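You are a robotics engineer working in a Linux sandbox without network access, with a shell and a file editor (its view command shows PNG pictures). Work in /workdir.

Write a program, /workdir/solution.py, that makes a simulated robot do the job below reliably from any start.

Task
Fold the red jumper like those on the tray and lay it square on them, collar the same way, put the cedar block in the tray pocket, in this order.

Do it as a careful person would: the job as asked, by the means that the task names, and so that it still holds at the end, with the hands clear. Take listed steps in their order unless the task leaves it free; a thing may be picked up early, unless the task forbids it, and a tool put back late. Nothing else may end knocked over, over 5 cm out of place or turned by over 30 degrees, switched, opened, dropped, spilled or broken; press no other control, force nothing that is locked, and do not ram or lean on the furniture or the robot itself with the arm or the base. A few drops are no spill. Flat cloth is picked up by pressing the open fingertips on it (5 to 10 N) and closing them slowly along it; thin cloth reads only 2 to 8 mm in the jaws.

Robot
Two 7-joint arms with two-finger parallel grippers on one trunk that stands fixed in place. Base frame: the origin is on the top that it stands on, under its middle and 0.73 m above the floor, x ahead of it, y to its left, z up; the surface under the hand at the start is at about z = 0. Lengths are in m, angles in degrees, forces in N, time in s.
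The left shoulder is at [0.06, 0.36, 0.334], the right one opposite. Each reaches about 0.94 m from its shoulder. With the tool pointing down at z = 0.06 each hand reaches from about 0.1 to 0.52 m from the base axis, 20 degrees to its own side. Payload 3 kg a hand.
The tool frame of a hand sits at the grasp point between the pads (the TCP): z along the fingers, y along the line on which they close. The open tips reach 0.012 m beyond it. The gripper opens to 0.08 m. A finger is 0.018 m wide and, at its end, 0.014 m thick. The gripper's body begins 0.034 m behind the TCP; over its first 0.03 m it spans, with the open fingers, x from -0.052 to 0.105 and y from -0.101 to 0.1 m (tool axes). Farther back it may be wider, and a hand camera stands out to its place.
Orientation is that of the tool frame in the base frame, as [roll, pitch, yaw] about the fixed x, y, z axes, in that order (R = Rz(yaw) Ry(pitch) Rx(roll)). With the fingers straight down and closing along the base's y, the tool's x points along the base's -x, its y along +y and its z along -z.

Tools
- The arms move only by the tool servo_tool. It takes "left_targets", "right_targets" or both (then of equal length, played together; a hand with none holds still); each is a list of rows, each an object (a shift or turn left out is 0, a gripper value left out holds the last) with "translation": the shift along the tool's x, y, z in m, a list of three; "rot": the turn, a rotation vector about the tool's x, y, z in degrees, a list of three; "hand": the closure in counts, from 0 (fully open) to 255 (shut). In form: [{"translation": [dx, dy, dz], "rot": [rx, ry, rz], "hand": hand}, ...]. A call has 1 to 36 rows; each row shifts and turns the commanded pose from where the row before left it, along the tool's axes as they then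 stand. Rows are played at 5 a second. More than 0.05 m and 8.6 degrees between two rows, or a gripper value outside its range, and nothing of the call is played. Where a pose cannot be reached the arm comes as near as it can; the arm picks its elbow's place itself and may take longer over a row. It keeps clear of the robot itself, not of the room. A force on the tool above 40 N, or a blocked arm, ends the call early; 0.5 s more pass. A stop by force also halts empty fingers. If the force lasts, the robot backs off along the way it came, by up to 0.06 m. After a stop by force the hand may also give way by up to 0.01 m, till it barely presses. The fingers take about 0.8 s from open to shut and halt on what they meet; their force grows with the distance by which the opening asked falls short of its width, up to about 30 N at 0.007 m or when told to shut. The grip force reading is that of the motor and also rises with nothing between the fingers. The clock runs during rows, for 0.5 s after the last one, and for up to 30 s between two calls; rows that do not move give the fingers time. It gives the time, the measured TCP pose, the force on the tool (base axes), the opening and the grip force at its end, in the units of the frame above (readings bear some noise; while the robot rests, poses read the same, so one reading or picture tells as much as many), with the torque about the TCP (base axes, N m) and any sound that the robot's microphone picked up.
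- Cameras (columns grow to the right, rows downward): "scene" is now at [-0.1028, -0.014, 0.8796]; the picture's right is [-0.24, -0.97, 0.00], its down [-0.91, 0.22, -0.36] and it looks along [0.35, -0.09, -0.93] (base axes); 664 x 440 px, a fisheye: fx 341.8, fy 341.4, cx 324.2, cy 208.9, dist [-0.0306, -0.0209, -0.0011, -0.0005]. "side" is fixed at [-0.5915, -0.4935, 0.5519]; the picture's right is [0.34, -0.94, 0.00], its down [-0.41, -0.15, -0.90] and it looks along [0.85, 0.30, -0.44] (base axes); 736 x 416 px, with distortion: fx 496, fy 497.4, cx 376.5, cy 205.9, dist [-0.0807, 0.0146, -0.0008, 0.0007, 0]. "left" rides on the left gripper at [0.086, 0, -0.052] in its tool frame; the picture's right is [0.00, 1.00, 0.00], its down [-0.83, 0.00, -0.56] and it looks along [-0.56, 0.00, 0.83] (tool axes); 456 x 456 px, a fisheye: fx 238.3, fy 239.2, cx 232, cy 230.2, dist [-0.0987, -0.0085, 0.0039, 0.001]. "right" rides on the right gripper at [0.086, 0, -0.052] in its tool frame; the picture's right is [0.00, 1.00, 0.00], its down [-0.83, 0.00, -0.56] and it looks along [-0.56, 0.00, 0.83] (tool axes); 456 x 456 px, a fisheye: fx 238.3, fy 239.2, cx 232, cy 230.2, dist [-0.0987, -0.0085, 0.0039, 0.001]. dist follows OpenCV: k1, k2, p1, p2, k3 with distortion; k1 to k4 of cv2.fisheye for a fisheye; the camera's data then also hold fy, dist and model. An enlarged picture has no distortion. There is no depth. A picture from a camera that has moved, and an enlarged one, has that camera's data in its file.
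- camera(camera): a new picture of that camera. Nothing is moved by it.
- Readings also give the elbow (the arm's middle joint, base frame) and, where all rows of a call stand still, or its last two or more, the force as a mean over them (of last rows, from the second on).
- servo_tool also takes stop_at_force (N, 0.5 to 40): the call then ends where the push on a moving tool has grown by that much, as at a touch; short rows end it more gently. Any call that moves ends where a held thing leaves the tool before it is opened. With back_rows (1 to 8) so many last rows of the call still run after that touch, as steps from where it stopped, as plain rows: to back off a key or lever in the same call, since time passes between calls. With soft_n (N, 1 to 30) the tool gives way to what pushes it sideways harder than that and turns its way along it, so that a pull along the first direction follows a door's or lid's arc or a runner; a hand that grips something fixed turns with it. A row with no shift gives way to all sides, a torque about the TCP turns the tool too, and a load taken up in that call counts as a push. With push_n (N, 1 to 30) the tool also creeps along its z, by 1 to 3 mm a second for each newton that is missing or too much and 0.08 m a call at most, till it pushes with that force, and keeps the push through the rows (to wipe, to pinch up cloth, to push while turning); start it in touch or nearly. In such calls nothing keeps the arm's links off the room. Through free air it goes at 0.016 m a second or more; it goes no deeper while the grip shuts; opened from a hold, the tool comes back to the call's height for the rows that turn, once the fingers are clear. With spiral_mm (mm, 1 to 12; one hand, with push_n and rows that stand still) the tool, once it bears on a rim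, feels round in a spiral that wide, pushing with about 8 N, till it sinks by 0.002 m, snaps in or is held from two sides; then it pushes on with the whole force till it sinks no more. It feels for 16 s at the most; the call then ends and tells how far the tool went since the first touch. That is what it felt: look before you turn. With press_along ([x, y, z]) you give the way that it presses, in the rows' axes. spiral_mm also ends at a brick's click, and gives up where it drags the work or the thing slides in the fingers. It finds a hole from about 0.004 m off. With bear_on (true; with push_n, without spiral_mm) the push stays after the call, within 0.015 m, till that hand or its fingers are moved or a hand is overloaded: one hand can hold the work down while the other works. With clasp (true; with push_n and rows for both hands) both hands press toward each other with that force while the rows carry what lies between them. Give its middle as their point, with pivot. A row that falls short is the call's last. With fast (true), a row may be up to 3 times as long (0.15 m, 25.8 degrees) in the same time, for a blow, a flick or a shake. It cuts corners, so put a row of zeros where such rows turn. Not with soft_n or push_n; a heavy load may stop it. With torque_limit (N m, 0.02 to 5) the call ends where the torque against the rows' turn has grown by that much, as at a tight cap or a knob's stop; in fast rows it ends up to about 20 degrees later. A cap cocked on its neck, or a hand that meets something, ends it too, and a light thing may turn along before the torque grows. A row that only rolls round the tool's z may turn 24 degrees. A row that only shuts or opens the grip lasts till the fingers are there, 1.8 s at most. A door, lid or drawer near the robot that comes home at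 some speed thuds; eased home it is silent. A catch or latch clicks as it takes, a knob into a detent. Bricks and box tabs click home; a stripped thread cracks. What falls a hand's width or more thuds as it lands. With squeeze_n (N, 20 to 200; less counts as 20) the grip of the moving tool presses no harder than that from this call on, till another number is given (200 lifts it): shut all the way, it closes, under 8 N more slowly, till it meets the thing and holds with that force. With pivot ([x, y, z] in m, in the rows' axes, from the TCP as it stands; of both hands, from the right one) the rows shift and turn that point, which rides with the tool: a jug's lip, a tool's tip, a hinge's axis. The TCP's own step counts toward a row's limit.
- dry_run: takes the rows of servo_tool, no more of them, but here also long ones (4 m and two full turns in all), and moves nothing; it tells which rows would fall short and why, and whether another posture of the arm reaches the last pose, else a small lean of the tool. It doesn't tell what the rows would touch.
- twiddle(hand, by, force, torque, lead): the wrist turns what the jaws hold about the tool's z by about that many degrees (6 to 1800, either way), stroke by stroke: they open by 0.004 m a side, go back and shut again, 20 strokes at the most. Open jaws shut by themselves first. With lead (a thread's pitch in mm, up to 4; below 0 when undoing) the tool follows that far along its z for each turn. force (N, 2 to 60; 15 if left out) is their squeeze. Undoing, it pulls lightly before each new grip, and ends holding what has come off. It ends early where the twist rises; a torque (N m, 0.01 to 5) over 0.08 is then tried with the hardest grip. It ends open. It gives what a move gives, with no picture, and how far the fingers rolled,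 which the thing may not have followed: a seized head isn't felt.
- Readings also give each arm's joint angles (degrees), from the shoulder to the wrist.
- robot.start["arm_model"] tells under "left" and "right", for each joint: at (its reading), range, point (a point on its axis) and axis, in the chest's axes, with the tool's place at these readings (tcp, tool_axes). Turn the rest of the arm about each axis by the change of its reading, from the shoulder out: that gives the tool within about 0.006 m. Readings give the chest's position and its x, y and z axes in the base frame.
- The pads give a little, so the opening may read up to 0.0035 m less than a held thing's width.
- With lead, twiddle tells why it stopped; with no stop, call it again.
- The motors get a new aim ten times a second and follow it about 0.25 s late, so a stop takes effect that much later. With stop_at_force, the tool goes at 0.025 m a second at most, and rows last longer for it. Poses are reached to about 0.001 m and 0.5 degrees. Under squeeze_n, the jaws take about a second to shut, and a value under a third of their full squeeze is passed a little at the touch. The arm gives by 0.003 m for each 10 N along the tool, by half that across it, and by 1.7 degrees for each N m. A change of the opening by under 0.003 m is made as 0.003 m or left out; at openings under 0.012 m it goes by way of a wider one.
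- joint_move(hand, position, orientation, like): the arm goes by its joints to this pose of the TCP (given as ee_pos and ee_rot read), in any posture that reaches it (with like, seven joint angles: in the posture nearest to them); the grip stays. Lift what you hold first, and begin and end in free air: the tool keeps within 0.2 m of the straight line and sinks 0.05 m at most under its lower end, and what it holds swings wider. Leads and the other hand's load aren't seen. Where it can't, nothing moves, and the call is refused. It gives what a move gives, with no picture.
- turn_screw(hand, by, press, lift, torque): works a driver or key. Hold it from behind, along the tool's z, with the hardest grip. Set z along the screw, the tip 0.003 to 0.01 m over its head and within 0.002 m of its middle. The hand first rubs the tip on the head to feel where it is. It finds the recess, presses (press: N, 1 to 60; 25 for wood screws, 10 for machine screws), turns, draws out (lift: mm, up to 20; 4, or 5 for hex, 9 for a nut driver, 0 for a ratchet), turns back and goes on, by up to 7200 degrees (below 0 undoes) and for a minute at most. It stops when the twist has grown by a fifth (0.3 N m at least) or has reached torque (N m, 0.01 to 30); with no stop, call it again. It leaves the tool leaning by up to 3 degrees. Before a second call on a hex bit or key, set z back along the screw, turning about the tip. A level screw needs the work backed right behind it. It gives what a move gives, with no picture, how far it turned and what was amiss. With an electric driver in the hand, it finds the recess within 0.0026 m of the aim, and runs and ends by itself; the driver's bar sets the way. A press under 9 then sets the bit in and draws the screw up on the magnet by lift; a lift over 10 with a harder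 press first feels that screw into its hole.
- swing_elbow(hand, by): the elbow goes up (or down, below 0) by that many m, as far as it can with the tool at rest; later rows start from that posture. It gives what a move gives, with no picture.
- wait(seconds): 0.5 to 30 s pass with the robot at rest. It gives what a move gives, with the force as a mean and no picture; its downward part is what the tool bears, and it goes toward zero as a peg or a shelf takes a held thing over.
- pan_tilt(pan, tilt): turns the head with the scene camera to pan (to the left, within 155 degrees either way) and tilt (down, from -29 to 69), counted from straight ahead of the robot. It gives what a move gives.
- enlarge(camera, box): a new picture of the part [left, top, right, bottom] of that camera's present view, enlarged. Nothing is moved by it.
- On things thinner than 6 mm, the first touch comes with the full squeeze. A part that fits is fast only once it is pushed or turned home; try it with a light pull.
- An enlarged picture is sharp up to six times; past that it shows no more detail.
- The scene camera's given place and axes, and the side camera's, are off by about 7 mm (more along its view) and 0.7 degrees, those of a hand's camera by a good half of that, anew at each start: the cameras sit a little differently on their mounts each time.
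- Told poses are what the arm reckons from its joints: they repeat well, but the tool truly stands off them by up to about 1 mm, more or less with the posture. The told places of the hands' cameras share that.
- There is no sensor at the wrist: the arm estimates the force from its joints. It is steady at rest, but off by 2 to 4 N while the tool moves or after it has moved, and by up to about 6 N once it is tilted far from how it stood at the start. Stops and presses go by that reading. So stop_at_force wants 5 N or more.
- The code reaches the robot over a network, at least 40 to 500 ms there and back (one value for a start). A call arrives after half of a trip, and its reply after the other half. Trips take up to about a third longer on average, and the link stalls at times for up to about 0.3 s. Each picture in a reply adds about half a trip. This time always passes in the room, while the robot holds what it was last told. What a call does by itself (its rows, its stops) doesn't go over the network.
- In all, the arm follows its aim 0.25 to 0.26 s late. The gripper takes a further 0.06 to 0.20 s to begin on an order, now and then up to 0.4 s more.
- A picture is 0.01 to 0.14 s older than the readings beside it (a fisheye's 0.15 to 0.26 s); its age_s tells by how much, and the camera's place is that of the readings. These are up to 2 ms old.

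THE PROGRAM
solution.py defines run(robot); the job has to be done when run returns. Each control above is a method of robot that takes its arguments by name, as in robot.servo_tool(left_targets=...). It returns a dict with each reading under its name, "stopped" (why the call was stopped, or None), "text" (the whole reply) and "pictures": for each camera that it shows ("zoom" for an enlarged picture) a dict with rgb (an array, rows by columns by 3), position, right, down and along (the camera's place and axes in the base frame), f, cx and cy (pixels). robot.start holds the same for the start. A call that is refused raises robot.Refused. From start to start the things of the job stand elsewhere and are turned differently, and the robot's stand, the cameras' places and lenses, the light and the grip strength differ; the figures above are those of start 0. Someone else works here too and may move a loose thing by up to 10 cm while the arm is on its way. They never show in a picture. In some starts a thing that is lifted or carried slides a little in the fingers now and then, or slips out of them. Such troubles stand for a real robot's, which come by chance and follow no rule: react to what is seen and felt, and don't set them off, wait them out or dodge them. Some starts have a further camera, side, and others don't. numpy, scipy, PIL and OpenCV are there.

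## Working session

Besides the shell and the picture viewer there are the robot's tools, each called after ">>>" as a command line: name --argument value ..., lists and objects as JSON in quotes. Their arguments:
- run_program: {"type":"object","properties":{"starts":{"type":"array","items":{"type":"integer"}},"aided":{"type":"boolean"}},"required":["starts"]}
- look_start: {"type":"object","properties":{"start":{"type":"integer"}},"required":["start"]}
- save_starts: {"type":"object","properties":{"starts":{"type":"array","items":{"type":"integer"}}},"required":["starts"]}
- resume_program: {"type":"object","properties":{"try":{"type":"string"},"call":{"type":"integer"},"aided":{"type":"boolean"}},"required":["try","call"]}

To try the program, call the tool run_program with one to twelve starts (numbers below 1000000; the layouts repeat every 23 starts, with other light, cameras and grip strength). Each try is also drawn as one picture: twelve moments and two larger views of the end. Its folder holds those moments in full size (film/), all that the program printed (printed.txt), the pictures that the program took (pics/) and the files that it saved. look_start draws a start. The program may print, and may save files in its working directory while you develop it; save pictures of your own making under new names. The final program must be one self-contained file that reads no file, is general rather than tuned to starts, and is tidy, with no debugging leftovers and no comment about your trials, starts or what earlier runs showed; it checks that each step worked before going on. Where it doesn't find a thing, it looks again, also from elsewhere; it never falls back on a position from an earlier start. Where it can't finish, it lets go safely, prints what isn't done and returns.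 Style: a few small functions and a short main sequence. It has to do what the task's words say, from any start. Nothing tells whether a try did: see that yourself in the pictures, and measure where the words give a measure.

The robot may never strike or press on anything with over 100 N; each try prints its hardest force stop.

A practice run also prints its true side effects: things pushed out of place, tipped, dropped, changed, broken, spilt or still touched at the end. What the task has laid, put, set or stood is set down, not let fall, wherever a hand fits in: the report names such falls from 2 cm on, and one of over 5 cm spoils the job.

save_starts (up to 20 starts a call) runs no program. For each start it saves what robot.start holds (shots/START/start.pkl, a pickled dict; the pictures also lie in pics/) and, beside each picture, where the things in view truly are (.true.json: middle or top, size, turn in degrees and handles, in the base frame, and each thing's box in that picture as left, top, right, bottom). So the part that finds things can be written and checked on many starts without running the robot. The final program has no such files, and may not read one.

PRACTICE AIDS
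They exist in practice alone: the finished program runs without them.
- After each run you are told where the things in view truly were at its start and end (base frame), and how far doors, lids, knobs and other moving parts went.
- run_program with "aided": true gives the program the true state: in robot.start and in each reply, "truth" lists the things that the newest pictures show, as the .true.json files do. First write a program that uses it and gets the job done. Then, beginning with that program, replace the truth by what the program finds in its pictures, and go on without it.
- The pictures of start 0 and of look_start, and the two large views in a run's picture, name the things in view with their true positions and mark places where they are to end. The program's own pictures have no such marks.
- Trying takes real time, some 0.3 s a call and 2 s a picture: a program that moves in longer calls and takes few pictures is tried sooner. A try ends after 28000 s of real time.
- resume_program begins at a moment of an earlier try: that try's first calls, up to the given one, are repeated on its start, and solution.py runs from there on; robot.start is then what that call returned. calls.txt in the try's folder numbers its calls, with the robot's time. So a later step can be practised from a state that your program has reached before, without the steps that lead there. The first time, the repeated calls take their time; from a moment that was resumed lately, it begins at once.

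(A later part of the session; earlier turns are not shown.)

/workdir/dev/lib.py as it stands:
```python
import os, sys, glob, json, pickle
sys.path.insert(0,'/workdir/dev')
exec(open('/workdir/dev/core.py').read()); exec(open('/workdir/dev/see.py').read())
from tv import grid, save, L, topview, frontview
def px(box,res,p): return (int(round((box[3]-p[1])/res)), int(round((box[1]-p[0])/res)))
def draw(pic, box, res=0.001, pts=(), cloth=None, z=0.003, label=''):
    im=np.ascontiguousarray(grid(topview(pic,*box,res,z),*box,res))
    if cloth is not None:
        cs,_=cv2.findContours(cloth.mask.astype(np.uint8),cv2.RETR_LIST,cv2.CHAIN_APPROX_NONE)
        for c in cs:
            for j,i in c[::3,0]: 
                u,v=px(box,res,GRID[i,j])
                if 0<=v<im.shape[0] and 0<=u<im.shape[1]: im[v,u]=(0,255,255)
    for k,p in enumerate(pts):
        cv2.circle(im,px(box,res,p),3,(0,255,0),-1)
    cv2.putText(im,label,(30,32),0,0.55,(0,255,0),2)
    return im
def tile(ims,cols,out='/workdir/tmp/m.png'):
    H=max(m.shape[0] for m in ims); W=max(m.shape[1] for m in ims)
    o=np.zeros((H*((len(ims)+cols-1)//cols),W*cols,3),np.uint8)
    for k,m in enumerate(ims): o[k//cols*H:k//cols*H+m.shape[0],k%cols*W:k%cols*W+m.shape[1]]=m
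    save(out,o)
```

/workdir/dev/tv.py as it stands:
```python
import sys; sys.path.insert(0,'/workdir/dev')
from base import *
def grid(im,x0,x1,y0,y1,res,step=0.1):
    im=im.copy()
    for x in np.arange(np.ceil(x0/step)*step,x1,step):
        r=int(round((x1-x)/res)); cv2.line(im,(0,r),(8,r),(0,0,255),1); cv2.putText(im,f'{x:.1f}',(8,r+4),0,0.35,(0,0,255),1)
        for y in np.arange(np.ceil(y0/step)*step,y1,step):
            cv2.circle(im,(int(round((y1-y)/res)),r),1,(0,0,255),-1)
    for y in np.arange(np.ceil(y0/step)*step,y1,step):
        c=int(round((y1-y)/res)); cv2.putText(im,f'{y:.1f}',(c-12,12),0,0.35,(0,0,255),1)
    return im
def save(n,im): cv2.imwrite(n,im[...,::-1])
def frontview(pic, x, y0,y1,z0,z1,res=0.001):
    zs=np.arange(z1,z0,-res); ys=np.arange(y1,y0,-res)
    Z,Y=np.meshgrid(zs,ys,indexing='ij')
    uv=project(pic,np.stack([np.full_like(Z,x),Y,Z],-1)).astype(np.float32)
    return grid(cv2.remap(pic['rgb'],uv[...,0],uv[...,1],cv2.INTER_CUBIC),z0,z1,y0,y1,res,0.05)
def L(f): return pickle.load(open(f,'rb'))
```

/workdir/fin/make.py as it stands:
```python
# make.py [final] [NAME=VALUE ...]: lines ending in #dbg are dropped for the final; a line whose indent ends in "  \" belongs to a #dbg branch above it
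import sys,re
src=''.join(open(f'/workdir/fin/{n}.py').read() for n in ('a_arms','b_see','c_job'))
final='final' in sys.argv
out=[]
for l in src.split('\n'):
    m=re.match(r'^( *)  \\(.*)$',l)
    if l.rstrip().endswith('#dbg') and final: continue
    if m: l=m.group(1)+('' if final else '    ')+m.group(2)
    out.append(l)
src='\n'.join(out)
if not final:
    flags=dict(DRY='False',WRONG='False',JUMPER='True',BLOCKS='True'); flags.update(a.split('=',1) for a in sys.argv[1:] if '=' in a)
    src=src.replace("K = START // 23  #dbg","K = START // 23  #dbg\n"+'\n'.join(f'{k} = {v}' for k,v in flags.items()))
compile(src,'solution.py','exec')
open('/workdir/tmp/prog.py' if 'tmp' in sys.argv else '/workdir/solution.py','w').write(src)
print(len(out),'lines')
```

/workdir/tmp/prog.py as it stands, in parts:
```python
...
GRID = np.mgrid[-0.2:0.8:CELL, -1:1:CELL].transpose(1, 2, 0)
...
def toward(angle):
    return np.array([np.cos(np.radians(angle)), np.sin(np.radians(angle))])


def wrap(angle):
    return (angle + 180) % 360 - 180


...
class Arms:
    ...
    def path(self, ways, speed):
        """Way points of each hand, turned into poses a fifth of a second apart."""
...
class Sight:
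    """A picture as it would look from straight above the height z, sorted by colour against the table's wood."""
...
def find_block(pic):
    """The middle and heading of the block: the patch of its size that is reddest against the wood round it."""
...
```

```bash
cd /workdir; ls; ls dev; ls shots | head -50; for s in 13 21 26; do echo "=== $s"; cut -c1-330 runs/022_start$s/log.txt | grep -v '^    T' | tail -60; done | cut -c1-300 | head -210
```

```text
dev
fin
pics
runs
shots
solution.py
start0
tmp
base.py
chk.sh
core.py
core_old.py
core_v2.py
core_v3.py
core_v4.py
core_v5.py
core_v6.py
e1.py
e10.py
e11.py
e12.py
e2.py
e3.py
e4.py
e5.py
e6.py
e7.py
e8.py
e9.py
k1.py
kin.py
lib.py
mont.py
ov.py
raw.py
see.py
see_v2.py
see_v3.py
t1.py
t2.py
t3.py
t4.py
t5.py
t6.py
t_col.py
t_hang.py
tv.py
0
1
10
11
12
13
14
15
16
17
18
19
2
20
21
22
23
24
25
26
27
28
29
3
30
31
32
33
34
35
36
37
38
39
4
5
6
7
8
9
=== 13
[8] joint_move real 3 sim 14.9  
    far [0.271 0.062 0.342] [ 90.  -0. -20.] F [-0.7, 0.5, 1.2] w 0.08 q [65, -2, 1, 117, -8, 83, -21] elb [ 0.09 -0.29  0.65] 
block [0.002 0.105] 82 0.099
table 0.627 rim 0.147 pile [0.209 0.038] [ 0.992 -0.124] [0.179 0.185]
[10] joint_move real 3 sim 19.6  
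    far [0.25  0.116 0.342] [ 90.  -0. -20.] F [-1.3, 0.2, -0.4] w 0.08 q [84, 5, -14, 108, -5, 85, -18] elb [ 0.09 -0.25  0.64] 
block [0.002 0.105] 82 0.101
[12] joint_move real 4 sim 25.7  
    far [ 0.4  -0.28  0.24] [70.  0.  0.] F [-1.0, -0.5, 1.2] w 0.08 q [-23, -34, 39, 160, 27, 51, -77] elb [-0.03 -0.26  0.63] 
[13] joint_move real 2 sim 28.1  
    near [0.3   0.105 0.22 ] [-70.   0.   0.] F [-0.4, 2.0, -0.2] w 0.08 q [9, -31, 41, 161, 28, 47, -44] elb [-0.06  0.32  0.64] 
try near [  0.     0.11   0.02 -98.    -0.    -0.  ]
[14] dry_run real 0 sim None  ['every row is in reach']
[15] servo_tool real 2 sim 30.7  
    near [0.002 0.105 0.179] [-98.   0.   0.] F [-0.8, 1.2, 1.0] w 0.08 q [47, -84, 74, 173, 74, 86, -44] elb [-0.21  0.53  0.39] ELBOWBACK
[16] servo_tool real 2 sim 32.2  
    near [0.002 0.105 0.108] [-98.   0.   0.] F [-0.3, 0.8, 0.9] w 0.08 q [45, -78, 92, 173, 91, 78, -46] elb [-0.22  0.52  0.4 ] ELBOWBACK
block [0.006 0.107] 86 0.096
block true [0.006 0.107 0.011] 84.0
[18] servo_tool real 1 sim 34.8  
    near [0.006 0.107 0.042] [-98.   0.   0.] F [-1.9, 1.1, 0.8] w 0.08 q [39, -76, 109, 170, 107, 73, -50] elb [-0.23  0.5   0.38] ELBOWBACK
[19] servo_tool real 1 sim 36.7  
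    near [0.006 0.107 0.018] [-98.   0.   0.] F [0.7, -0.3, -0.1] w 0.08 q [36, -77, 115, 168, 112, 72, -51] elb [-0.24  0.48  0.37] ELBOWBACK
[20] servo_tool real 2 sim 38.7  
    near [0.006 0.107 0.018] [-98.  -0.  -0.] F [0.8, -0.4, 0.0] w 0.0312 q [36, -76, 115, 168, 112, 72, -51] elb [-0.24  0.48  0.37] ELBOWBACK
[21] servo_tool real 2 sim 40.3  ['right hand out of reach, approached as far as the arm can: row 4 (row 4: joint 4 at its end (1 is at the shoulder); short by 0.03 m and 2.0 degrees)']
    near [0.011 0.109 0.1  ] [-70.   0.  -0.] F [0.6, 1.4, -1.0] w 0.0312 q [44, -70, 92, 174, 90, 70, -47] elb [-0.21  0.51  0.44] ELBOWBACK
SHORT 0.453
TROUBLE ^^^^^^^^^^^^^^^^^^^^^^^^^^^^^^
  File "solution.py", line 298, in move
    self.check(ways)
    ~~~~~~~~~~^^^^^^
  File "solution.py", line 250, in check
    expect(short < 0.04, self.now["stopped"] or "a hand fell short")
    ~~~~~~^^^^^^^^^^^^^^^^^^^^^^^^^^^^^^^^^^^^^^^^^^^^^^^^^^^^^^^^^^
  File "solution.py", line 48, in expect
    raise Trouble(otherwise)
<run_path>.Trouble: a hand fell short

[22] servo_tool real 1 sim 41.6  
    near [0.011 0.109 0.1  ] [-98.  -0.   0.] F [0.5, 1.7, -0.8] w 0.0605 q [44, -70, 92, 174, 90, 70, -47] elb [-0.21  0.51  0.44] ELBOWBACK
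[23] servo_tool real 1 sim 42.7  ['right hand out of reach, approached as far as the arm can: row 1 (row 1: joint 4 at its end (1 is at the shoulder); short by 0.034 m and 0.0 degrees)']
    near [0.011 0.107 0.11 ] [-98.   0.   0.] F [-0.7, -0.7, -1.7] w 0.0605 q [44, -78, 92, 174, 90, 78, -47] elb [-0.22  0.52  0.4 ] ELBOWBACK
SHORT 0.08
GAVE UP , in attempt
    b.let_go([hand], 0.06)
    ~~~~~~~~^^^^^^^^^^^^^^
  File "solution.py", line 314, in let_go
    self.move({h: [self.aim[h] + 0.09 * UP] for h in hands})
    ~~~~~~~~~^^^^^^^^^^^^^^^^^^^^^^^^^^^^^^^^^^^^^^^^^^^^^^^
  File "solution.py", line 298, in move
    self.check(ways)
    ~~~~~~~~~~^^^^^^
  File "solution.py", line 250, in check
    expect(short < 0.04, self.now["stopped"] or "a hand fell short")
    ~~~~~~^^^^^^^^^^^^^^^^^^^^^^^^^^^^^^^^^^^^^^^^^^^^^^^^^^^^^^^^^^
  File "solution.py", line 48, in expect
    raise Trouble(otherwise)
<run_path>.Trouble: a hand fell short

=== 21
[87] dry_run real 0 sim None  ['right hand would fall short: row 3, 4, 5 (row 3: joint 2, 4 at its end (1 is at the shoulder); short by 0.008 m and 1.0 degrees; no clear posture reaches the last pose from here; it does with the tool turned by [-7.0, -13.0, 4.0] degrees about the base axes)
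try near [  -0.01    0.19    0.02 -109.     11.39   33.09]
[88] dry_run real 1 sim None  ["right hand would fall short: row 7, 9, 10, 11, 12 (row 7: the arm would meet the robot's body; short by 0.011 m and 2.0 degrees; another posture of the arm reaches the last pose)"]
try near [  -0.01    0.19    0.02 -159.     -0.     -0.  ]
[89] dry_run real 1 sim None  ['right hand would fall short: row 5, 6, 7, 8, 9, 11, 13, 14, 15, 16, 17 (row 5: joint 2, 4 at its end (1 is at the shoulder); short by 0.027 m and 7.0 degrees; no clear posture reaches the last pose from here; it does with the tool turned by [-27.0, -12.0, 0.
try near [  -0.01    0.19    0.02 -159.     18.67    7.17]
[90] dry_run real 1 sim None  ['right hand would fall short: row 4, 5, 6, 7, 8 (row 4: joint 2, 4 at its end (1 is at the shoulder); short by 0.007 m and 2.0 degrees; no clear posture reaches the last pose from here; it does with the tool turned by [-13.0, -6.0, -4.0] degrees about the bas
try near [  -0.01    0.19    0.02 -159.     32.68   12.54]
[91] dry_run real 1 sim None  ['right hand would fall short: row 4, 5, 6, 7, 8, 17, 18, 19 (row 4: joint 2, 4 at its end (1 is at the shoulder); short by 0.007 m and 2.0 degrees; no clear posture reaches the last pose from here; it does with the tool turned by [-5.0, -14.0, 0.0] degrees ab
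try near [-0.01  0.19  0.02 21.    0.    0.  ]
[92] dry_run real 1 sim None  ['right hand would fall short: row 5, 6, 7, 8, 9, 10, 11, 12, 13, 14, 15, 16, 17, 18 (row 5: joint 2, 4 at its end (1 is at the shoulder); short by 0.017 m and 5.0 degrees; no clear posture reaches the last pose from here; it does with the tool turned by [-28.
try near [ -0.01   0.19   0.02  21.   -18.67  -7.17]
[93] dry_run real 1 sim None  ["right hand would fall short: row 5, 6, 7, 8, 9, 10, 11, 12, 13, 14 (row 5: the arm would meet the robot's body; short by 0.004 m and 1.0 degrees; no clear posture reaches the last pose from here)"]
try near [ -0.01   0.19   0.02  21.   -32.68 -12.54]
[94] dry_run real 1 sim None  ["right hand would fall short: row 6, 7, 8, 9, 10, 11, 12, 13 (row 6: the arm would meet the robot's body; short by 0.022 m and 7.0 degrees; no clear posture reaches the last pose from here)"]
[95] joint_move real 2 sim 80.1  
    near [0.36  0.641 0.24 ] [0. 0. 0.] F [-0.6, 1.2, -0.9] w 0.0801 q [-44, -16, 0, 151, 0, 45, -43] elb [0.06 0.36 0.66] 
[96] joint_move real 2 sim 83.7  
    far [0.3   0.192 0.22 ] [70.  0.  0.] F [-0.4, 0.6, 0.3] w 0.0801 q [68, 16, -2, 114, 1, 50, -4] elb [ 0.12 -0.21  0.61] 
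try far [-0.01  0.19  0.02 46.    0.    0.  ]
[97] dry_run real 1 sim None  ['left hand would fall short: row 2, 3, 4, 5, 6, 7 (row 2: the arm would meet the other arm; short by 0.017 m and 1.0 degrees; another posture of the arm reaches the last pose)']
try far [ -0.01   0.19   0.02  46.   -13.89 -14.39]
[98] dry_run real 1 sim None  ['left hand would fall short: row 2, 3, 4, 5, 6, 7 (row 2: the arm would meet the other arm; short by 0.022 m and 2.0 degrees; no clear posture reaches the last pose from here; it does with the tool turned by [-11.0, -10.0, 0.0] degrees about the base axes)']
try far [ -0.01   0.19   0.02  46.   -24.31 -25.18]
[99] dry_run real 1 sim None  ['left hand would fall short: row 2, 3, 4, 5, 6, 7 (row 2: the arm would meet the other arm; short by 0.025 m and 3.0 degrees; no clear posture reaches the last pose from here; it does with the tool turned by [-22.0, -21.0, 0.0] degrees about the base axes)']
try far [-0.01  0.19  0.02 71.    0.    0.  ]
[100] dry_run real 1 sim None  ['left hand would fall short: row 4, 5, 6, 7 (row 4: the arm would meet the other arm; short by 0.036 m and 0.0 degrees; another posture of the arm reaches the last pose)']
try far [ -0.01   0.19   0.02  71.    -6.51 -18.91]
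[101] dry_run real 1 sim None  ['left hand would fall short: row 2, 3, 4, 5, 6, 7 (row 2: the arm would meet the other arm; short by 0.017 m and 1.0 degrees; no clear posture reaches the last pose from here; it does with the tool turned by [-7.0, -13.0, -4.0] degrees about the base axes)']
try far [ -0.01   0.19   0.02  71.   -11.39 -33.09]
[102] dry_run real 1 sim None  ['left hand would fall short: row 2, 3, 4, 5, 6, 7 (row 2: the arm would meet the other arm; short by 0.024 m and 3.0 degrees; no clear posture reaches the last pose from here; it does with the tool turned by [-28.0, -10.0, 0.0] degrees about the base axes)']
try far [-0.01  0.19  0.02 21.    0.    0.  ]
[103] dry_run real 1 sim None  ['left hand would fall short: row 2, 3, 4, 5, 6, 7 (row 2: the arm would meet the other arm; short by 0.025 m and 4.0 degrees; no clear posture reaches the last pose from here; it does with the tool turned by [-28.0, 11.0, 0.0] degrees about the base axes)']
try far [ -0.01   0.19   0.02  21.   -18.67  -7.17]
[104] dry_run real 1 sim None  ['left hand would fall short: row 2, 3, 4, 5, 6, 7, 8 (row 2: the arm would meet the other arm; short by 0.013 m and 2.0 degrees; no clear posture reaches the last pose from here)']
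try far [ -0.01   0.19   0.02  21.   -32.68 -12.54]
[105] dry_run real 1 sim None  ['left hand would fall short: row 3, 4, 5, 6, 7, 8, 9 (row 3: the arm would meet the other arm; short by 0.034 m and 7.0 degrees; no clear posture reaches the last pose from here)']
try far [ -0.01   0.19   0.02 201.    -0.    -0.  ]
[106] dry_run real 1 sim None  ['left hand would fall short: row 9, 10, 11, 12, 13, 14, 15, 16, 17, 18 (row 9: the arm would meet the other arm; short by 0.014 m and 6.0 degrees; no clear posture reaches the last pose from here; it does with the tool turned by [-28.0, 11.0, 0.0] degrees abo
try far [ -0.01   0.19   0.02 201.    18.67   7.17]
[107] dry_run real 1 sim None  ['left hand would fall short: row 9, 10, 11, 12, 13, 14, 15, 16, 17, 18, 19, 20, 21, 22, 23 (row 9: the arm would meet the other arm; short by 0.017 m and 7.0 degrees; no clear posture reaches the last pose from here)']
try far [ -0.01   0.19   0.02 201.    32.68  12.54]
[108] dry_run real 1 sim None  ['left hand would fall short: row 9, 10, 11, 12, 13, 14, 15, 16, 17, 18, 19, 20, 21, 22, 23, 24 (row 9: the arm would meet the other arm; short by 0.011 m and 5.0 degrees; no clear posture reaches the last pose from here; it does with the tool turned by [-11.0
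TROUBLE Traceback (most recent call last):
  File "solution.py", line 823, in attempt
    return step(b, *arguments)
  File "solution.py", line 788, in shift_block
    raise Trouble("no hand gets at the block")
<run_path>.Trouble: no hand gets at the block

GAVE UP Traceback (most recent call last):
  File "solution.py", line 852, in run
    attempt(b, 3, shift_block, (max(block[0], 0.25), block[1] / 2), spot, [NEAR, FAR] if block[1] > 0 else [FAR])
    ~~~~~~~^^^^^^^^^^^^^^^^^^^^^^^^^^^^^^^^^^^^^^^^^^^^^^^^^^^^^^^^^^^^^^^^^^^^^^^^^^^^^^^^^^^^^^^^^^^^^^^^^^^^^^
  File "solution.py", line 823, in attempt
    return step(b, *arguments)
  File "solution.py", line 788, in shift_block
    raise Trouble("no hand gets at the block")
<run_path>.Trouble: no hand gets at the block

=== 26
    far [0.373 0.138 0.178] [22.  0.  0.] F [-0.9, -1.6, 0.7] w 0.0598 q [72, 19, -14, 119, 7, 43, 31] elb [ 0.14 -0.2   0.61] 
[24] servo_tool real 1 sim 39.3  
    far [0.373 0.137 0.108] [22.  0.  0.] F [-1.0, -0.5, 0.4] w 0.0799 q [70, 26, -12, 119, 9, 36, 30] elb [ 0.15 -0.17  0.58] 
block [0.361 0.109] -86 0.042
block true [0.371 0.134 0.011] 21.0
TROUBLE ck
    grip_block(b, hand, p, BLOCK[1])
    ~~~~~~~~~~^^^^^^^^^^^^^^^^^^^^^^
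  File "solution.py", line 749, in grip_block
    expect(np.linalg.norm(xy - p[:2]) < 0.025, "the block isn't where it was")
    ~~~~~~^^^^^^^^^^^^^^^^^^^^^^^^^^^^^^^^^^^^^^^^^^^^^^^^^^^^^^^^^^^^^^^^^^^^
  File "solution.py", line 48, in expect
    raise Trouble(otherwise)
<run_path>.Trouble: the block isn't where it was

[26] servo_tool real 1 sim 41.7  
    far [0.373 0.136 0.108] [22.  0.  0.] F [-1.0, -0.4, 0.8] w 0.0598 q [70, 26, -12, 119, 9, 36, 30] elb [ 0.15 -0.17  0.58] 
[27] servo_tool real 2 sim 43.0  
    far [0.373 0.137 0.198] [22.  0.  0.] F [0.1, -0.4, -0.6] w 0.0598 q [71, 17, -13, 118, 5, 46, 32] elb [ 0.13 -0.21  0.61] 
[28] joint_move real 1 sim 45.1  
    far [0.3   0.143 0.342] [ 90.  -0. -20.] F [-3.0, -1.6, -0.5] w 0.0598 q [85, 13, -20, 98, -4, 87, -24] elb [ 0.1  -0.22  0.62] 
block [0.374 0.137] 22 0.087
[30] joint_move real 2 sim 48.7  
    far [0.3   0.137 0.22 ] [70.  0.  0.] F [-0.9, -1.6, 1.7] w 0.0598 q [66, 9, -2, 125, 0, 46, -6] elb [ 0.11 -0.24  0.63] 
try far [ 0.37  0.14  0.02 22.    0.    0.  ]
[31] dry_run real 1 sim None  ['every row is in reach']
[32] servo_tool real 2 sim 51.0  
    far [0.375 0.137 0.178] [22.  0.  0.] F [0.0, -2.0, 0.7] w 0.0598 q [65, 18, -8, 119, 4, 43, 33] elb [ 0.14 -0.2   0.61] 
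[33] servo_tool real 1 sim 52.3  
    far [0.374 0.137 0.108] [22.  0.  0.] F [-0.6, -1.7, 0.3] w 0.0799 q [64, 26, -6, 119, 5, 35, 32] elb [ 0.16 -0.17  0.58] 
block [0.363 0.112] -86 0.048
block true [0.371 0.134 0.011] 21.0
TROUBLE ck
    grip_block(b, hand, p, BLOCK[1])
    ~~~~~~~~~~^^^^^^^^^^^^^^^^^^^^^^
  File "solution.py", line 749, in grip_block
    expect(np.linalg.norm(xy - p[:2]) < 0.025, "the block isn't where it was")
    ~~~~~~^^^^^^^^^^^^^^^^^^^^^^^^^^^^^^^^^^^^^^^^^^^^^^^^^^^^^^^^^^^^^^^^^^^^
  File "solution.py", line 48, in expect
    raise Trouble(otherwise)
<run_path>.Trouble: the block isn't where it was

[35] servo_tool real 2 sim 55.2  
    far [0.374 0.137 0.108] [22.  0.  0.] F [-0.6, -1.5, 0.3] w 0.0598 q [64, 26, -6, 119, 5, 35, 32] elb [ 0.16 -0.17  0.58] 
[36] servo_tool real 2 sim 56.4  
    far [0.374 0.137 0.197] [22.  0.  0.] F [-0.4, -0.6, -0.8] w 0.0598 q [64, 16, -7, 118, 3, 46, 34] elb [ 0.14 -0.21  0.61] 
GAVE UP 0.3, 0.08), park, [FAR])
    ~~~~~~~^^^^^^^^^^^^^^^^^^^^^^^^^^^^^^^^^^^^^^^^^^^^^
  File "solution.py", line 823, in attempt
    return step(b, *arguments)
  File "solution.py", line 783, in shift_block
    grip_block(b, hand, p, BLOCK[1])
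    ~~~~~~~~~~^^^^^^^^^^^^^^^^^^^^^^
  File "solution.py", line 749, in grip_block
    expect(np.linalg.norm(xy - p[:2]) < 0.025, "the block isn't where it was")
    ~~~~~~^^^^^^^^^^^^^^^^^^^^^^^^^^^^^^^^^^^^^^^^^^^^^^^^^^^^^^^^^^^^^^^^^^^^
  File "solution.py", line 48, in expect
    raise Trouble(otherwise)
<run_path>.Trouble: the block isn't where it was
```

```bash
cd /workdir; cat dev/kin.py; cat dev/raw.py; cat dev/ov.py; ls runs/022_start21 runs/022_start26 shots/21 shots/21/pics; python3 - <<'E'
import json,glob,pickle,numpy as np
for s in range(23):
    st=pickle.load(open(f'shots/{s}/start.pkl','rb'))
    T={}
    for f in glob.glob(f'shots/{s}/pics/*.true.json'):
        d=json.load(open(f))
        d=d if isinstance(d,list) else d.get('things',d)
        for x in d: T[x['name']]=x
    m=1 if st['left_ee_pos'][1]+st['right_ee_pos'][1]>0 else -1
    b=T.get('cedar block'); 
    print(s,m,list(T) if s==0 else '',None if b is None else (np.round(np.array(b['centre'])*[1,m,1],3),(b['yaw']*m+90)%180-90), [(k,np.round(np.array(v['centre'])*[1,m,1],3),v.get('yaw')*m) for k,v in T.items() if 'tray' in k])
E
```

```text
import numpy as np
from scipy.spatial.transform import Rotation as Rot
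import pickle
M = pickle.load(open('/workdir/shots/0/start.pkl','rb'))['arm_model']
CH = np.array([0,0,0.334])
def rod(a, t):
    K = np.array([[0,-a[2],a[1]],[a[2],0,-a[0]],[-a[1],a[0],0]])
    return np.eye(3)+np.sin(t)*K+(1-np.cos(t))*K@K
def fk(h, q):
    m = M[h]; R = np.eye(3); t = np.zeros(3); pts=[]; axes=[]
    for i in range(7):
        a = np.array(m['axis'][i]); a=a/np.linalg.norm(a); p = np.array(m['point'][i])
        pts.append(R@p+t+CH); axes.append(R@a)
        Ri = rod(a, np.radians(q[i]-m['at'][i]))
        t = t + R@(p-Ri@p); R = R@Ri
    return R@np.array(m['tcp'])+t+CH, R@np.array(m['tool_axes']).T, np.array(pts), np.array(axes)
def ik(h, p, R, q0, it=100):
    q = np.array(q0,float); lo,hi = np.array(M[h]['range']).T
    for _ in range(it):
        x,Rx,pts,axes = fk(h,q)
        e = np.r_[p-x, 0.3*Rot.from_matrix(R@Rx.T).as_rotvec()]
        if np.linalg.norm(e)<3e-4: break
        J = np.vstack([np.cross(axes,x-pts).T, 0.3*axes.T])
        free = np.ones(7)
        for _ in range(3):
            Jf = J*free
            dq = np.degrees(Jf.T@np.linalg.solve(Jf@Jf.T+1e-4*np.eye(6), e))
            hit = ((q>=hi-1e-6)&(dq>0))|((q<=lo+1e-6)&(dq<0))
            if not hit.any(): break
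            free[hit]=0
        q = np.clip(q+dq*min(1,10/np.abs(dq).max()),lo,hi)
    return q, np.linalg.norm(e)
exec(open('/workdir/dev/lib.py').read())
# raw.py RUN tag size cols [starts]  : raw pictures, cropped round the red cloth, each scaled to size px
run,tags=sys.argv[1],sys.argv[2].split(','); S=int(sys.argv[3]); cols=int(sys.argv[4])
only=[int(v) for v in sys.argv[5].split(',')] if len(sys.argv)>5 else None
ims=[]
def num(d): return int(d.split('start')[-1].split('_')[0])
for d in sorted(sum([glob.glob(f'/workdir/runs/{r}_*') for r in run.split(',')],[]),key=lambda d:(num(d)%23 in (2,3,6,8,12,15,17,19),num(d),d)):
    if only and num(d) not in only: continue
    for f in sorted(glob.glob(f'{d}/*.pkl')):
        if os.path.basename(f)[4:-4] not in tags: continue
        im=L(f)['rgb']
        a,b=chroma(im); m=largest((a>0.7)&(b<0.22)); ys,xs=np.nonzero(m)
        if len(ys) and not os.environ.get('FULL'):
            H=min(int(max(np.ptp(ys),np.ptp(xs),100)*float(os.environ.get('M',0.7))),min(im.shape[:2])//2)
            cy,cx=int(np.clip((ys.min()+ys.max())/2,H,im.shape[0]-H)),int(np.clip((xs.min()+xs.max())/2,H,im.shape[1]-H)); im=im[cy-H:cy+H,cx-H:cx+H]
        sc=S/max(im.shape[:2])
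        im=cv2.resize(im,None,fx=sc,fy=sc,interpolation=cv2.INTER_CUBIC if sc>1 else cv2.INTER_AREA)
        cv2.putText(im,f'{os.path.basename(d)[:3]*("," in run)} {num(d)} {os.path.basename(f)[:-4]}',(5,16),0,0.5,(0,255,0),2); ims.append(im)
tile(ims,cols); print(len(ims))
exec(open('/workdir/dev/lib.py').read())
# usage: ov.py RUN tag[,tag] [res] [cols] [starts]
run,tags=sys.argv[1],sys.argv[2].split(',')
res=float(sys.argv[3]) if len(sys.argv)>3 else 0.002
cols=int(sys.argv[4]) if len(sys.argv)>4 else 4
only=[int(v) for v in sys.argv[5].split(',')] if len(sys.argv)>5 else None
ims=[]
for d in sorted(glob.glob(f'/workdir/runs/{run}_*'),key=lambda d:(int(d.split('start')[-1].split('_')[0])%23 in (2,3,6,8,12,15,17,19),int(d.split('start')[-1].split('_')[0]))):
    s=int(d.split('start')[-1].split('_')[0]); B=s%23 in (2,3,6,8,12,15,17,19)
    if only and s not in only: continue
    for tag in tags:
        for f in sorted(glob.glob(f'{d}/*_{tag}.pkl')):
            box=(0.08,0.64,0.0,0.84)
            if os.environ.get('BOX'):
                x0,x1,y0,y1=eval(os.environ['BOX']); box=(x0,x1,y0,y1)
            ims.append(draw(L(f),box,res,label=f'{s} {os.path.basename(f)[:-4]}'))
tile(ims,cols); print(len(ims))
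runs/022_start21:
004_side.pkl
006_scene.pkl
009_tray.pkl
011_blockview.pkl
044_blockview.pkl
077_blockview.pkl
109_end.pkl
110_end.pkl
calls.txt
film
film.png
log.txt
pics
printed.txt
solution.py

runs/022_start26:
004_side.pkl
006_scene.pkl
009_tray.pkl
011_blockview.pkl
016_block.pkl
020_blockview.pkl
025_block.pkl
029_blockview.pkl
034_block.pkl
037_end.pkl
038_end.pkl
calls.txt
film
film.png
log.txt
pics
printed.txt
solution.py

shots/21:
pics
start.pkl

shots/21/pics:
000_left.json
000_left.png
000_left.true.json
000_right.json
000_right.png
000_right.true.json
000_scene.json
000_scene.png
000_scene.true.json
000_side.json
000_side.png
000_side.true.jsonTraceback (most recent call last):
  File "<stdin>", line 11, in <module>
KeyError: 'centre'
```

```bash
cd /workdir; python3 - <<'E'
import json,glob,pickle,numpy as np
for s in range(23):
    st=pickle.load(open(f'shots/{s}/start.pkl','rb'))
    T={}
    for f in glob.glob(f'shots/{s}/pics/*.true.json'):
        d=json.load(open(f))
        d=d if isinstance(d,list) else d.get('things',d)
        for x in d: T[x['name']]=x
    m=1 if st['left_ee_pos'][1]+st['right_ee_pos'][1]>0 else -1
    b=T.get('cedar block'); 
    if s==0: print(T); print(st['arm_model']['left'])
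    print(s,m,None if b is None else (np.round(np.array(b['centre'])*[1,m,1],3),(b['yaw']*m+90)%180-90), [(k,np.round(np.array(v.get('centre',v.get('top')))*[1,m,1],3),v.get('yaw',0)*m) for k,v in T.items() if 'tray' in k])
E
python3 - <<'E'
exec(open('/workdir/dev/lib.py').read())
ims=[L(f)['rgb'] for f in ['/workdir/runs/022_start21/109_end.pkl','/workdir/runs/022_start21/009_tray.pkl','/workdir/runs/022_start26/016_block.pkl']]
tile(ims,3)
E
```

```text
{'red jumper': {'name': 'red jumper', 'centre': [0.144, -0.689, 0.023], 'corners': [[0.039, -0.736, 0.008], [0.164, -0.81, 0.016], [0.204, -0.628, 0.009], [0.145, -0.583, 0.017]], 'top_z': 0.07, 'own_corners': [[0.121, -0.622, 0.003], [0.22, -0.787, 0.003], [0.138, -0.76, 0.035], [0.118, -0.665, 0.001]], 'lies_open': 0.19, 'neck': [0.207, -0.698, 0.004]}, 'cedar block': {'name': 'cedar block', 'centre': [0.006, -0.122, 0.011], 'size': [0.07, 0.032, 0.022], 'yaw': 39.0, 'tilt': 0, 'foot_top_z': [0.0, 0.022]}, 'tray pocket': {'name': 'tray pocket', 'top': [0.372, -0.019, 0.006], 'size': [0.218, 0.065], 'yaw': -111.0}, 'knitwear tray': {'name': 'knitwear tray', 'centre': [0.259, 0.025, 0.015], 'size': [0.23, 0.32, 0.03], 'yaw': -111.0, 'tilt': 0, 'foot_top_z': [0.0, 0.03], 'box': [206, -6, 431, 136]}}
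{'at': [40.33, 24.03, 4.22, 88.93, -1.88, 67.11, 44.92], 'range': [[-164.0, 164.0], [-99.0, 99.0], [-164.0, 164.0], [6.0, 174.0], [-164.0, 164.0], [-33.0, 179.0], [-209.0, 119.0]], 'point': [[0.06, 0.36, 0.0], [0.06, 0.36, 0.0], [0.1581, 0.2767, 0.2887], [0.2114, 0.2235, 0.2552], [0.4866, -0.047, 0.1818], [0.4866, -0.047, 0.1818], [0.5489, -0.1092, 0.0748]], 'axis': [[0.0, 0.0, -1.0], [0.6472, 0.7624, 0.0], [-0.3104, 0.2635, -0.9133], [0.6967, 0.7167, -0.03], [-0.6524, 0.6505, 0.3889], [0.7061, 0.7081, 0.0003], [-0.0003, -0.0002, 1.0]], 'slides': [False, False, False, False, False, False, False], 'tcp': [0.549, -0.1092, -0.0252], 'tool_axes': [[-1.0, -0.0001, -0.0003], [-0.0001, 1.0, 0.0002], [0.0003, 0.0002, -1.0]]}
0 -1 (array([0.006, 0.122, 0.011]), -39.0) [('tray pocket', array([0.372, 0.019, 0.006]), 111.0), ('knitwear tray', array([ 0.259, -0.025,  0.015]), 111.0)]
1 -1 (array([0.013, 0.156, 0.011]), -9.0) [('tray pocket', array([ 0.369, -0.094,  0.006]), 90.0)]
2 1 (array([0.408, 0.178, 0.011]), 61.0) [('tray pocket', array([ 0.141, -0.059,  0.006]), 96.0)]
3 1 (array([0.371, 0.134, 0.011]), 21.0) [('tray pocket', array([ 0.12 , -0.032,  0.006]), 83.0), ('knitwear tray', array([ 0.241, -0.047,  0.015]), 83.0)]
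4 -1 (array([0.   , 0.117, 0.011]), -84.0) [('tray pocket', array([ 0.391, -0.06 ,  0.006]), 89.0), ('knitwear tray', array([ 0.27 , -0.057,  0.015]), 89.0)]
5 -1 (array([0.004, 0.183, 0.011]), -82.0) [('tray pocket', array([0.383, 0.03 , 0.006]), 93.0), ('knitwear tray', array([0.262, 0.023, 0.015]), 93.0)]
6 1 (array([0.404, 0.185, 0.011]), 87.0) [('tray pocket', array([ 0.151, -0.033,  0.006]), 86.0), ('knitwear tray', array([ 0.272, -0.041,  0.015]), 86.0)]
7 -1 (array([-0.001,  0.14 ,  0.011]), -88.0) [('tray pocket', array([0.368, 0.014, 0.006]), 92.0), ('knitwear tray', array([0.247, 0.008, 0.015]), 92.0)]
8 1 (array([0.339, 0.055, 0.011]), 35.0) [('tray pocket', array([ 0.112, -0.125,  0.006]), 88.0)]
9 -1 (array([0.031, 0.15 , 0.011]), 3.0) [('tray pocket', array([ 0.35 , -0.006,  0.006]), 91.0), ('knitwear tray', array([ 0.229, -0.007,  0.015]), 91.0)]
10 -1 (array([0.033, 0.135, 0.011]), 48.0) [('tray pocket', array([ 0.365, -0.146,  0.006]), 64.0)]
11 -1 (array([0.017, 0.133, 0.011]), 87.0) [('tray pocket', array([ 0.378, -0.045,  0.006]), 110.0)]
12 1 (array([0.37 , 0.164, 0.011]), 79.0) [('tray pocket', array([ 0.134, -0.065,  0.006]), 85.0), ('knitwear tray', array([ 0.255, -0.076,  0.015]), 85.0)]
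13 -1 (array([0.006, 0.107, 0.011]), 84.0) [('tray pocket', array([0.384, 0.019, 0.006]), 83.0), ('knitwear tray', array([0.263, 0.033, 0.015]), 83.0)]
14 -1 (array([0.034, 0.174, 0.011]), 56.0) [('tray pocket', array([0.396, 0.024, 0.006]), 78.0), ('knitwear tray', array([0.278, 0.05 , 0.015]), 78.0)]
15 1 (array([0.373, 0.129, 0.011]), 86.0) [('tray pocket', array([ 0.139, -0.088,  0.006]), 100.0)]
16 -1 (array([-0.004,  0.185,  0.011]), 53.0) [('tray pocket', array([0.388, 0.046, 0.006]), 78.0)]
17 1 (array([0.378, 0.134, 0.011]), -15.0) [('tray pocket', array([ 0.157, -0.036,  0.006]), 88.0), ('knitwear tray', array([ 0.279, -0.041,  0.015]), 88.0)]
18 -1 (array([0.013, 0.188, 0.011]), 63.0) [('tray pocket', array([ 0.368, -0.154,  0.006]), 69.0)]
19 1 (array([0.376, 0.154, 0.011]), -81.0) [('tray pocket', array([ 0.111, -0.036,  0.006]), 87.0)]
20 -1 (array([0.015, 0.164, 0.011]), 42.0) [('tray pocket', array([ 0.367, -0.058,  0.006]), 105.0), ('knitwear tray', array([ 0.249, -0.088,  0.015]), 105.0)]
21 -1 (array([-0.004,  0.186,  0.011]), 44.0) [('tray pocket', array([ 0.377, -0.033,  0.006]), 77.0), ('knitwear tray', array([ 0.259, -0.005,  0.015]), 77.0)]
22 -1 (array([0.029, 0.136, 0.011]), 29.0) [('tray pocket', array([ 0.38 , -0.025,  0.006]), 93.0), ('knitwear tray', array([ 0.259, -0.03 ,  0.015]), 93.0)]
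```

View /workdir/tmp/m.png

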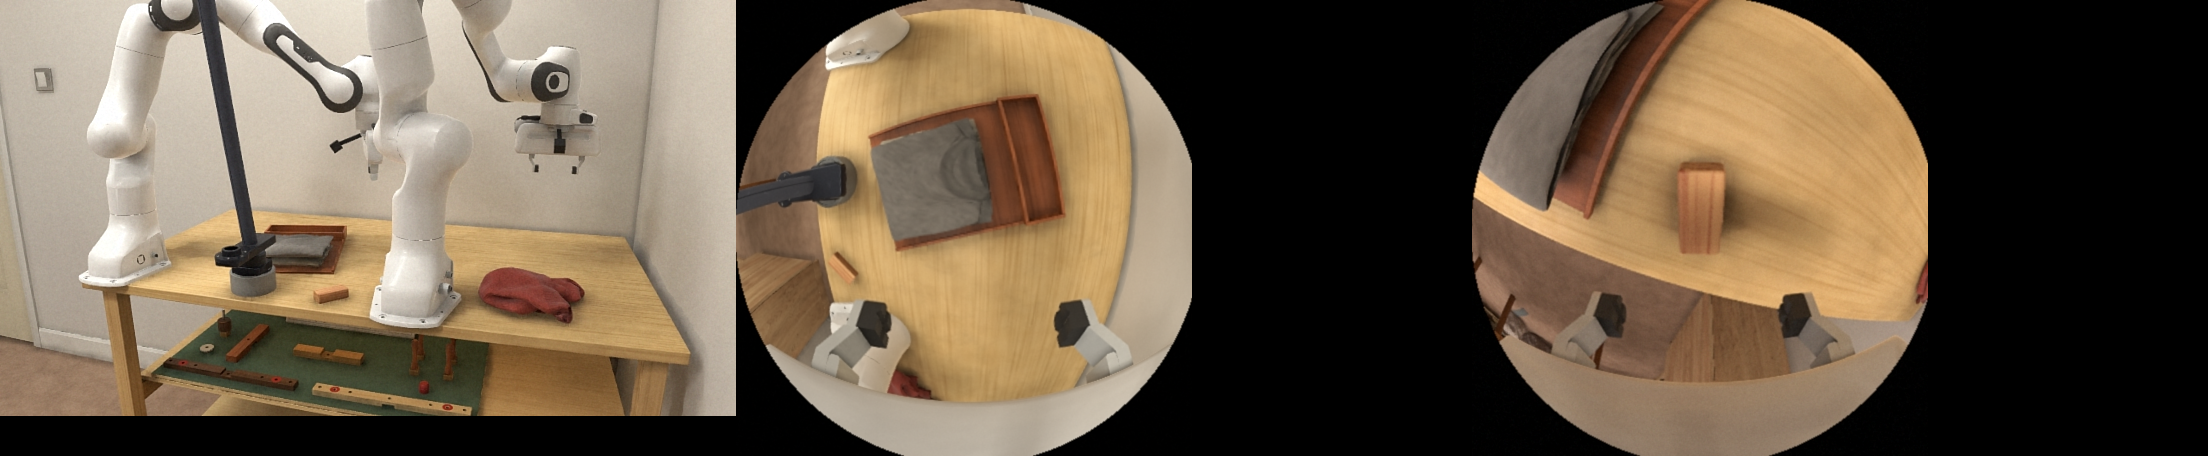

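```bash
cd /workdir; cat dev/lib.py; python3 fin/make.py tmp; cat > dev/tb.py <<'E'
import os,sys,glob,pickle
os.chdir('/workdir/tmp'); exec(open('/workdir/tmp/prog.py').read())
log=lambda *a:None
rows=[]
for f in sorted(sum([glob.glob(f'/workdir/runs/{r}_*/*.pkl') for r in sys.argv[1].split(',')],[])):
    if os.path.basename(f)[4:-4] not in ('tray','blockview','block'): continue
    pic=pickle.load(open(f,'rb')); t=(pic.get('all') or {}).get('cedar block')
    if not t: continue
    s=Sight(pic,0.02); d=np.abs((GRID-t['centre'][:2])@np.array([toward(t['yaw']),toward(t['yaw']+90)]).T)
    m=(d<(0.025,0.008)).all(-1)
    try: xy,a=find_block(pic); e=np.round((xy-t['centre'][:2])*1000),round(wrap(2*(a-t['yaw']))/2)
    except Trouble: e='MISS'
    print(f[14:],'red',np.percentile(s.redness[m],[10,90]).round(2),'light',np.percentile(s.light[m],[10,90]).round(2),'wood',s.wood[m].mean().round(2),e)
E
python3 dev/tb.py 022
```

```text
import os, sys, glob, json, pickle
sys.path.insert(0,'/workdir/dev')
exec(open('/workdir/dev/core.py').read()); exec(open('/workdir/dev/see.py').read())
from tv import grid, save, L, topview, frontview
def px(box,res,p): return (int(round((box[3]-p[1])/res)), int(round((box[1]-p[0])/res)))
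def draw(pic, box, res=0.001, pts=(), cloth=None, z=0.003, label=''):
    im=np.ascontiguousarray(grid(topview(pic,*box,res,z),*box,res))
    if cloth is not None:
        cs,_=cv2.findContours(cloth.mask.astype(np.uint8),cv2.RETR_LIST,cv2.CHAIN_APPROX_NONE)
        for c in cs:
            for j,i in c[::3,0]: 
                u,v=px(box,res,GRID[i,j])
                if 0<=v<im.shape[0] and 0<=u<im.shape[1]: im[v,u]=(0,255,255)
    for k,p in enumerate(pts):
        cv2.circle(im,px(box,res,p),3,(0,255,0),-1)
    cv2.putText(im,label,(30,32),0,0.55,(0,255,0),2)
    return im
def tile(ims,cols,out='/workdir/tmp/m.png'):
    H=max(m.shape[0] for m in ims); W=max(m.shape[1] for m in ims)
    o=np.zeros((H*((len(ims)+cols-1)//cols),W*cols,3),np.uint8)
    for k,m in enumerate(ims): o[k//cols*H:k//cols*H+m.shape[0],k%cols*W:k%cols*W+m.shape[1]]=m
    save(out,o)
854 lines
022_start0/009_tray.pkl red [0.11 0.14] light [-0.09 -0.02] wood 1.0 (array([-3.,  5.]), 5)
022_start0/011_blockview.pkl red [0.1  0.13] light [-0.09 -0.01] wood 1.0 (array([-5.,  3.]), -3)
022_start0/018_block.pkl red [0.1  0.16] light [-0.32 -0.22] wood 1.0 (array([6., 3.]), 9)
022_start0/028_blockview.pkl red [0.09 0.14] light [-0.1 -0. ] wood 1.0 (array([-5.,  1.]), 0)
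022_start0/032_block.pkl red [0.07 0.12] light [-0.17 -0.08] wood 1.0 (array([ 1., -6.]), 0)
022_start0/049_blockview.pkl red [0.09 0.14] light [-0.1  0. ] wood 1.0 (array([-6.,  2.]), 1)
022_start0/053_block.pkl red [0.07 0.11] light [-0.16 -0.07] wood 1.0 (array([ 1., -5.]), 1)
022_start1/010_tray.pkl red [0.11 0.13] light [-0.06 -0.01] wood 1.0 (array([-14.,   4.]), -1)
022_start1/012_blockview.pkl red [0.11 0.13] light [-0.04  0.  ] wood 1.0 (array([-12.,   3.]), -1)
022_start1/026_block.pkl red [0.1  0.18] light [-0.37 -0.14] wood 1.0 (array([ 3., -4.]), -5)
022_start1/036_blockview.pkl red [0.09 0.13] light [-0.09  0.  ] wood 1.0 (array([-2., -1.]), 1)
022_start1/040_block.pkl red [0.08 0.11] light [-0.08  0.02] wood 1.0 (array([-4., -1.]), 1)
022_start10/010_tray.pkl red [0.1  0.15] light [-0.09  0.01] wood 1.0 (array([-7.,  3.]), 2)
022_start10/012_blockview.pkl red [0.1  0.14] light [-0.06  0.04] wood 1.0 (array([-6.,  1.]), 2)
022_start10/019_block.pkl red [0.09 0.14] light [-0.26 -0.05] wood 1.0 (array([ 0., -2.]), -2)
022_start10/029_blockview.pkl red [0.07 0.12] light [-0.06  0.05] wood 1.0 (array([4., 0.]), 0)
022_start10/033_block.pkl red [0.11 0.14] light [-0.22 -0.13] wood 1.0 (array([-8., -6.]), 4)
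022_start13/009_tray.pkl red [0.12 0.14] light [-0.14 -0.05] wood 1.0 (array([-4., -2.]), -2)
022_start13/011_blockview.pkl red [0.12 0.14] light [-0.14 -0.04] wood 1.0 (array([-4., -2.]), -2)
022_start13/017_block.pkl red [0.13 0.16] light [-0.26 -0.07] wood 1.0 (array([0., 0.]), 2)
022_start2/010_tray.pkl red [0.09 0.14] light [-0.09 -0.  ] wood 1.0 (array([1., 1.]), 1)
022_start2/012_blockview.pkl red [0.1  0.14] light [-0.09 -0.01] wood 1.0 (array([ 1., -3.]), -3)
022_start2/017_block.pkl red [0.1  0.16] light [-0.1   0.01] wood 1.0 (array([-1., -5.]), 1)
022_start2/026_blockview.pkl red [0.08 0.12] light [-0.06  0.01] wood 1.0 (array([-0.,  4.]), -3)
022_start2/031_block.pkl red [0.1  0.13] light [-0.03  0.05] wood 1.0 (array([-1., -3.]), -3)
022_start2/041_blockview.pkl red [0.09 0.12] light [-0.05  0.01] wood 1.0 (array([-0.,  0.]), -4)
022_start2/044_block.pkl red [0.09 0.14] light [-0.1   0.03] wood 1.0 (array([ 8., -8.]), 0)
022_start21/009_tray.pkl red [0.1  0.14] light [-0.09 -0.01] wood 1.0 (array([-4.,  7.]), -2)
022_start21/011_blockview.pkl red [0.1  0.13] light [-0.06  0.03] wood 1.0 (array([-3.,  5.]), 2)
022_start21/044_blockview.pkl red [0.1  0.14] light [-0.06  0.03] wood 1.0 (array([-2.,  5.]), 2)
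022_start21/077_blockview.pkl red [0.1  0.13] light [-0.05  0.03] wood 1.0 (array([-3.,  5.]), 2)
022_start26/009_tray.pkl red [0.1  0.13] light [-0.09 -0.03] wood 1.0 (array([7., 1.]), 1)
022_start26/011_blockview.pkl red [0.09 0.13] light [-0.04  0.01] wood 1.0 (array([4., 3.]), 1)
022_start26/016_block.pkl red [0.11 0.18] light [-0.49 -0.15] wood 0.68 (array([ -8., -22.]), 73)
022_start26/020_blockview.pkl red [0.09 0.13] light [-0.04  0.02] wood 1.0 (array([2., 3.]), 1)
022_start26/025_block.pkl red [0.11 0.18] light [-0.48 -0.2 ] wood 0.72 (array([-10., -25.]), 73)
022_start26/029_blockview.pkl red [0.09 0.13] light [-0.04  0.02] wood 1.0 (array([3., 3.]), 1)
022_start26/034_block.pkl red [0.11 0.18] light [-0.49 -0.17] wood 0.66 (array([ -8., -22.]), 73)
022_start4/009_tray.pkl red [0.1  0.14] light [-0.08 -0.01] wood 1.0 (array([-9.,  4.]), 2)
022_start4/011_blockview.pkl red [0.1  0.13] light [-0.04  0.  ] wood 1.0 (array([-8.,  1.]), -2)
022_start4/021_block.pkl red [0.12 0.17] light [-0.45 -0.26] wood 0.9 (array([ 2., 15.]), -14)
022_start4/031_blockview.pkl red [0.09 0.12] light [-0.03  0.04] wood 1.0 (array([-2.,  6.]), -1)
022_start4/035_block.pkl red [0.08 0.15] light [-0.26 -0.08] wood 1.0 (array([-4., -7.]), -1)
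022_start5/010_tray.pkl red [0.12 0.16] light [-0.2  -0.09] wood 1.0 (array([-13.,   5.]), 0)
022_start5/012_blockview.pkl red [0.12 0.15] light [-0.11 -0.04] wood 1.0 (array([-10.,  -0.]), 0)
022_start5/023_block.pkl red [0.1  0.19] light [-0.41 -0.21] wood 0.98 (array([-8., -2.]), 0)
022_start7/009_tray.pkl red [0.1  0.14] light [-0.07 -0.02] wood 1.0 (array([-8., -5.]), 2)
022_start7/011_blockview.pkl red [0.1  0.13] light [-0.05  0.01] wood 1.0 (array([-7., -6.]), 2)
022_start7/018_block.pkl red [0.11 0.14] light [-0.12 -0.04] wood 1.0 (array([-1.,  0.]), 2)
022_start7/027_blockview.pkl red [0.13 0.16] light [-0.24 -0.17] wood 1.0 (array([-3., -5.]), -1)
022_start7/033_block.pkl red [0.13 0.18] light [-0.35 -0.18] wood 1.0 (array([-1., -5.]), 3)
022_start7/042_blockview.pkl red [0.13 0.17] light [-0.27 -0.18] wood 1.0 (array([-3., -4.]), -1)
022_start7/048_block.pkl red [0.13 0.18] light [-0.32 -0.16] wood 1.0 (array([-1., -5.]), 3)
022_start7/058_blockview.pkl red [0.09 0.13] light [-0.04  0.06] wood 1.0 (array([-3., -2.]), -1)
022_start7/062_block.pkl red [0.08 0.15] light [-0.16 -0.  ] wood 1.0 (array([-5.,  0.]), -1)
022_start8/009_tray.pkl red [0.09 0.12] light [-0.07 -0.02] wood 1.0 (array([2., 0.]), -1)
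022_start8/011_blockview.pkl red [0.07 0.11] light [-0.05  0.02] wood 1.0 (array([4., 0.]), 3)
022_start8/016_block.pkl red [0.1  0.15] light [-0.24 -0.07] wood 1.0 (array([8., 2.]), 3)
022_start8/025_blockview.pkl red [0.08 0.11] light [-0.09 -0.04] wood 1.0 (array([ 2., -2.]), -1)
022_start8/030_block.pkl red [0.1  0.15] light [-0.22 -0.01] wood 1.0 (array([6., 8.]), -1)
022_start8/040_blockview.pkl red [0.08 0.13] light [-0.08  0.05] wood 1.0 (array([-1., -1.]), 0)
022_start8/043_block.pkl red [0.08 0.13] light [-0.07  0.04] wood 1.0 (array([ 5., -4.]), 0)
022_start9/010_tray.pkl red [0.12 0.16] light [-0.16 -0.02] wood 1.0 (array([-10.,  11.]), 3)
022_start9/012_blockview.pkl red [0.11 0.15] light [-0.11  0.01] wood 1.0 (array([-9.,  4.]), -1)
022_start9/044_block.pkl red [0.13 0.18] light [-0.31 -0.22] wood 1.0 (array([-2.,  2.]), 3)
022_start9/052_blockview.pkl red [0.12 0.16] light [-0.22 -0.08] wood 1.0 (array([-7.,  9.]), 1)
022_start9/066_block.pkl red [0.09 0.15] light [-0.24 -0.02] wood 1.0 (array([ 2., -3.]), 1)
022_start9/080_blockview.pkl red [0.12 0.17] light [-0.23 -0.09] wood 1.0 (array([-7.,  9.]), 1)
022_start9/094_block.pkl red [0.09 0.15] light [-0.22 -0.02] wood 1.0 (array([ 1., -3.]), 1)
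```

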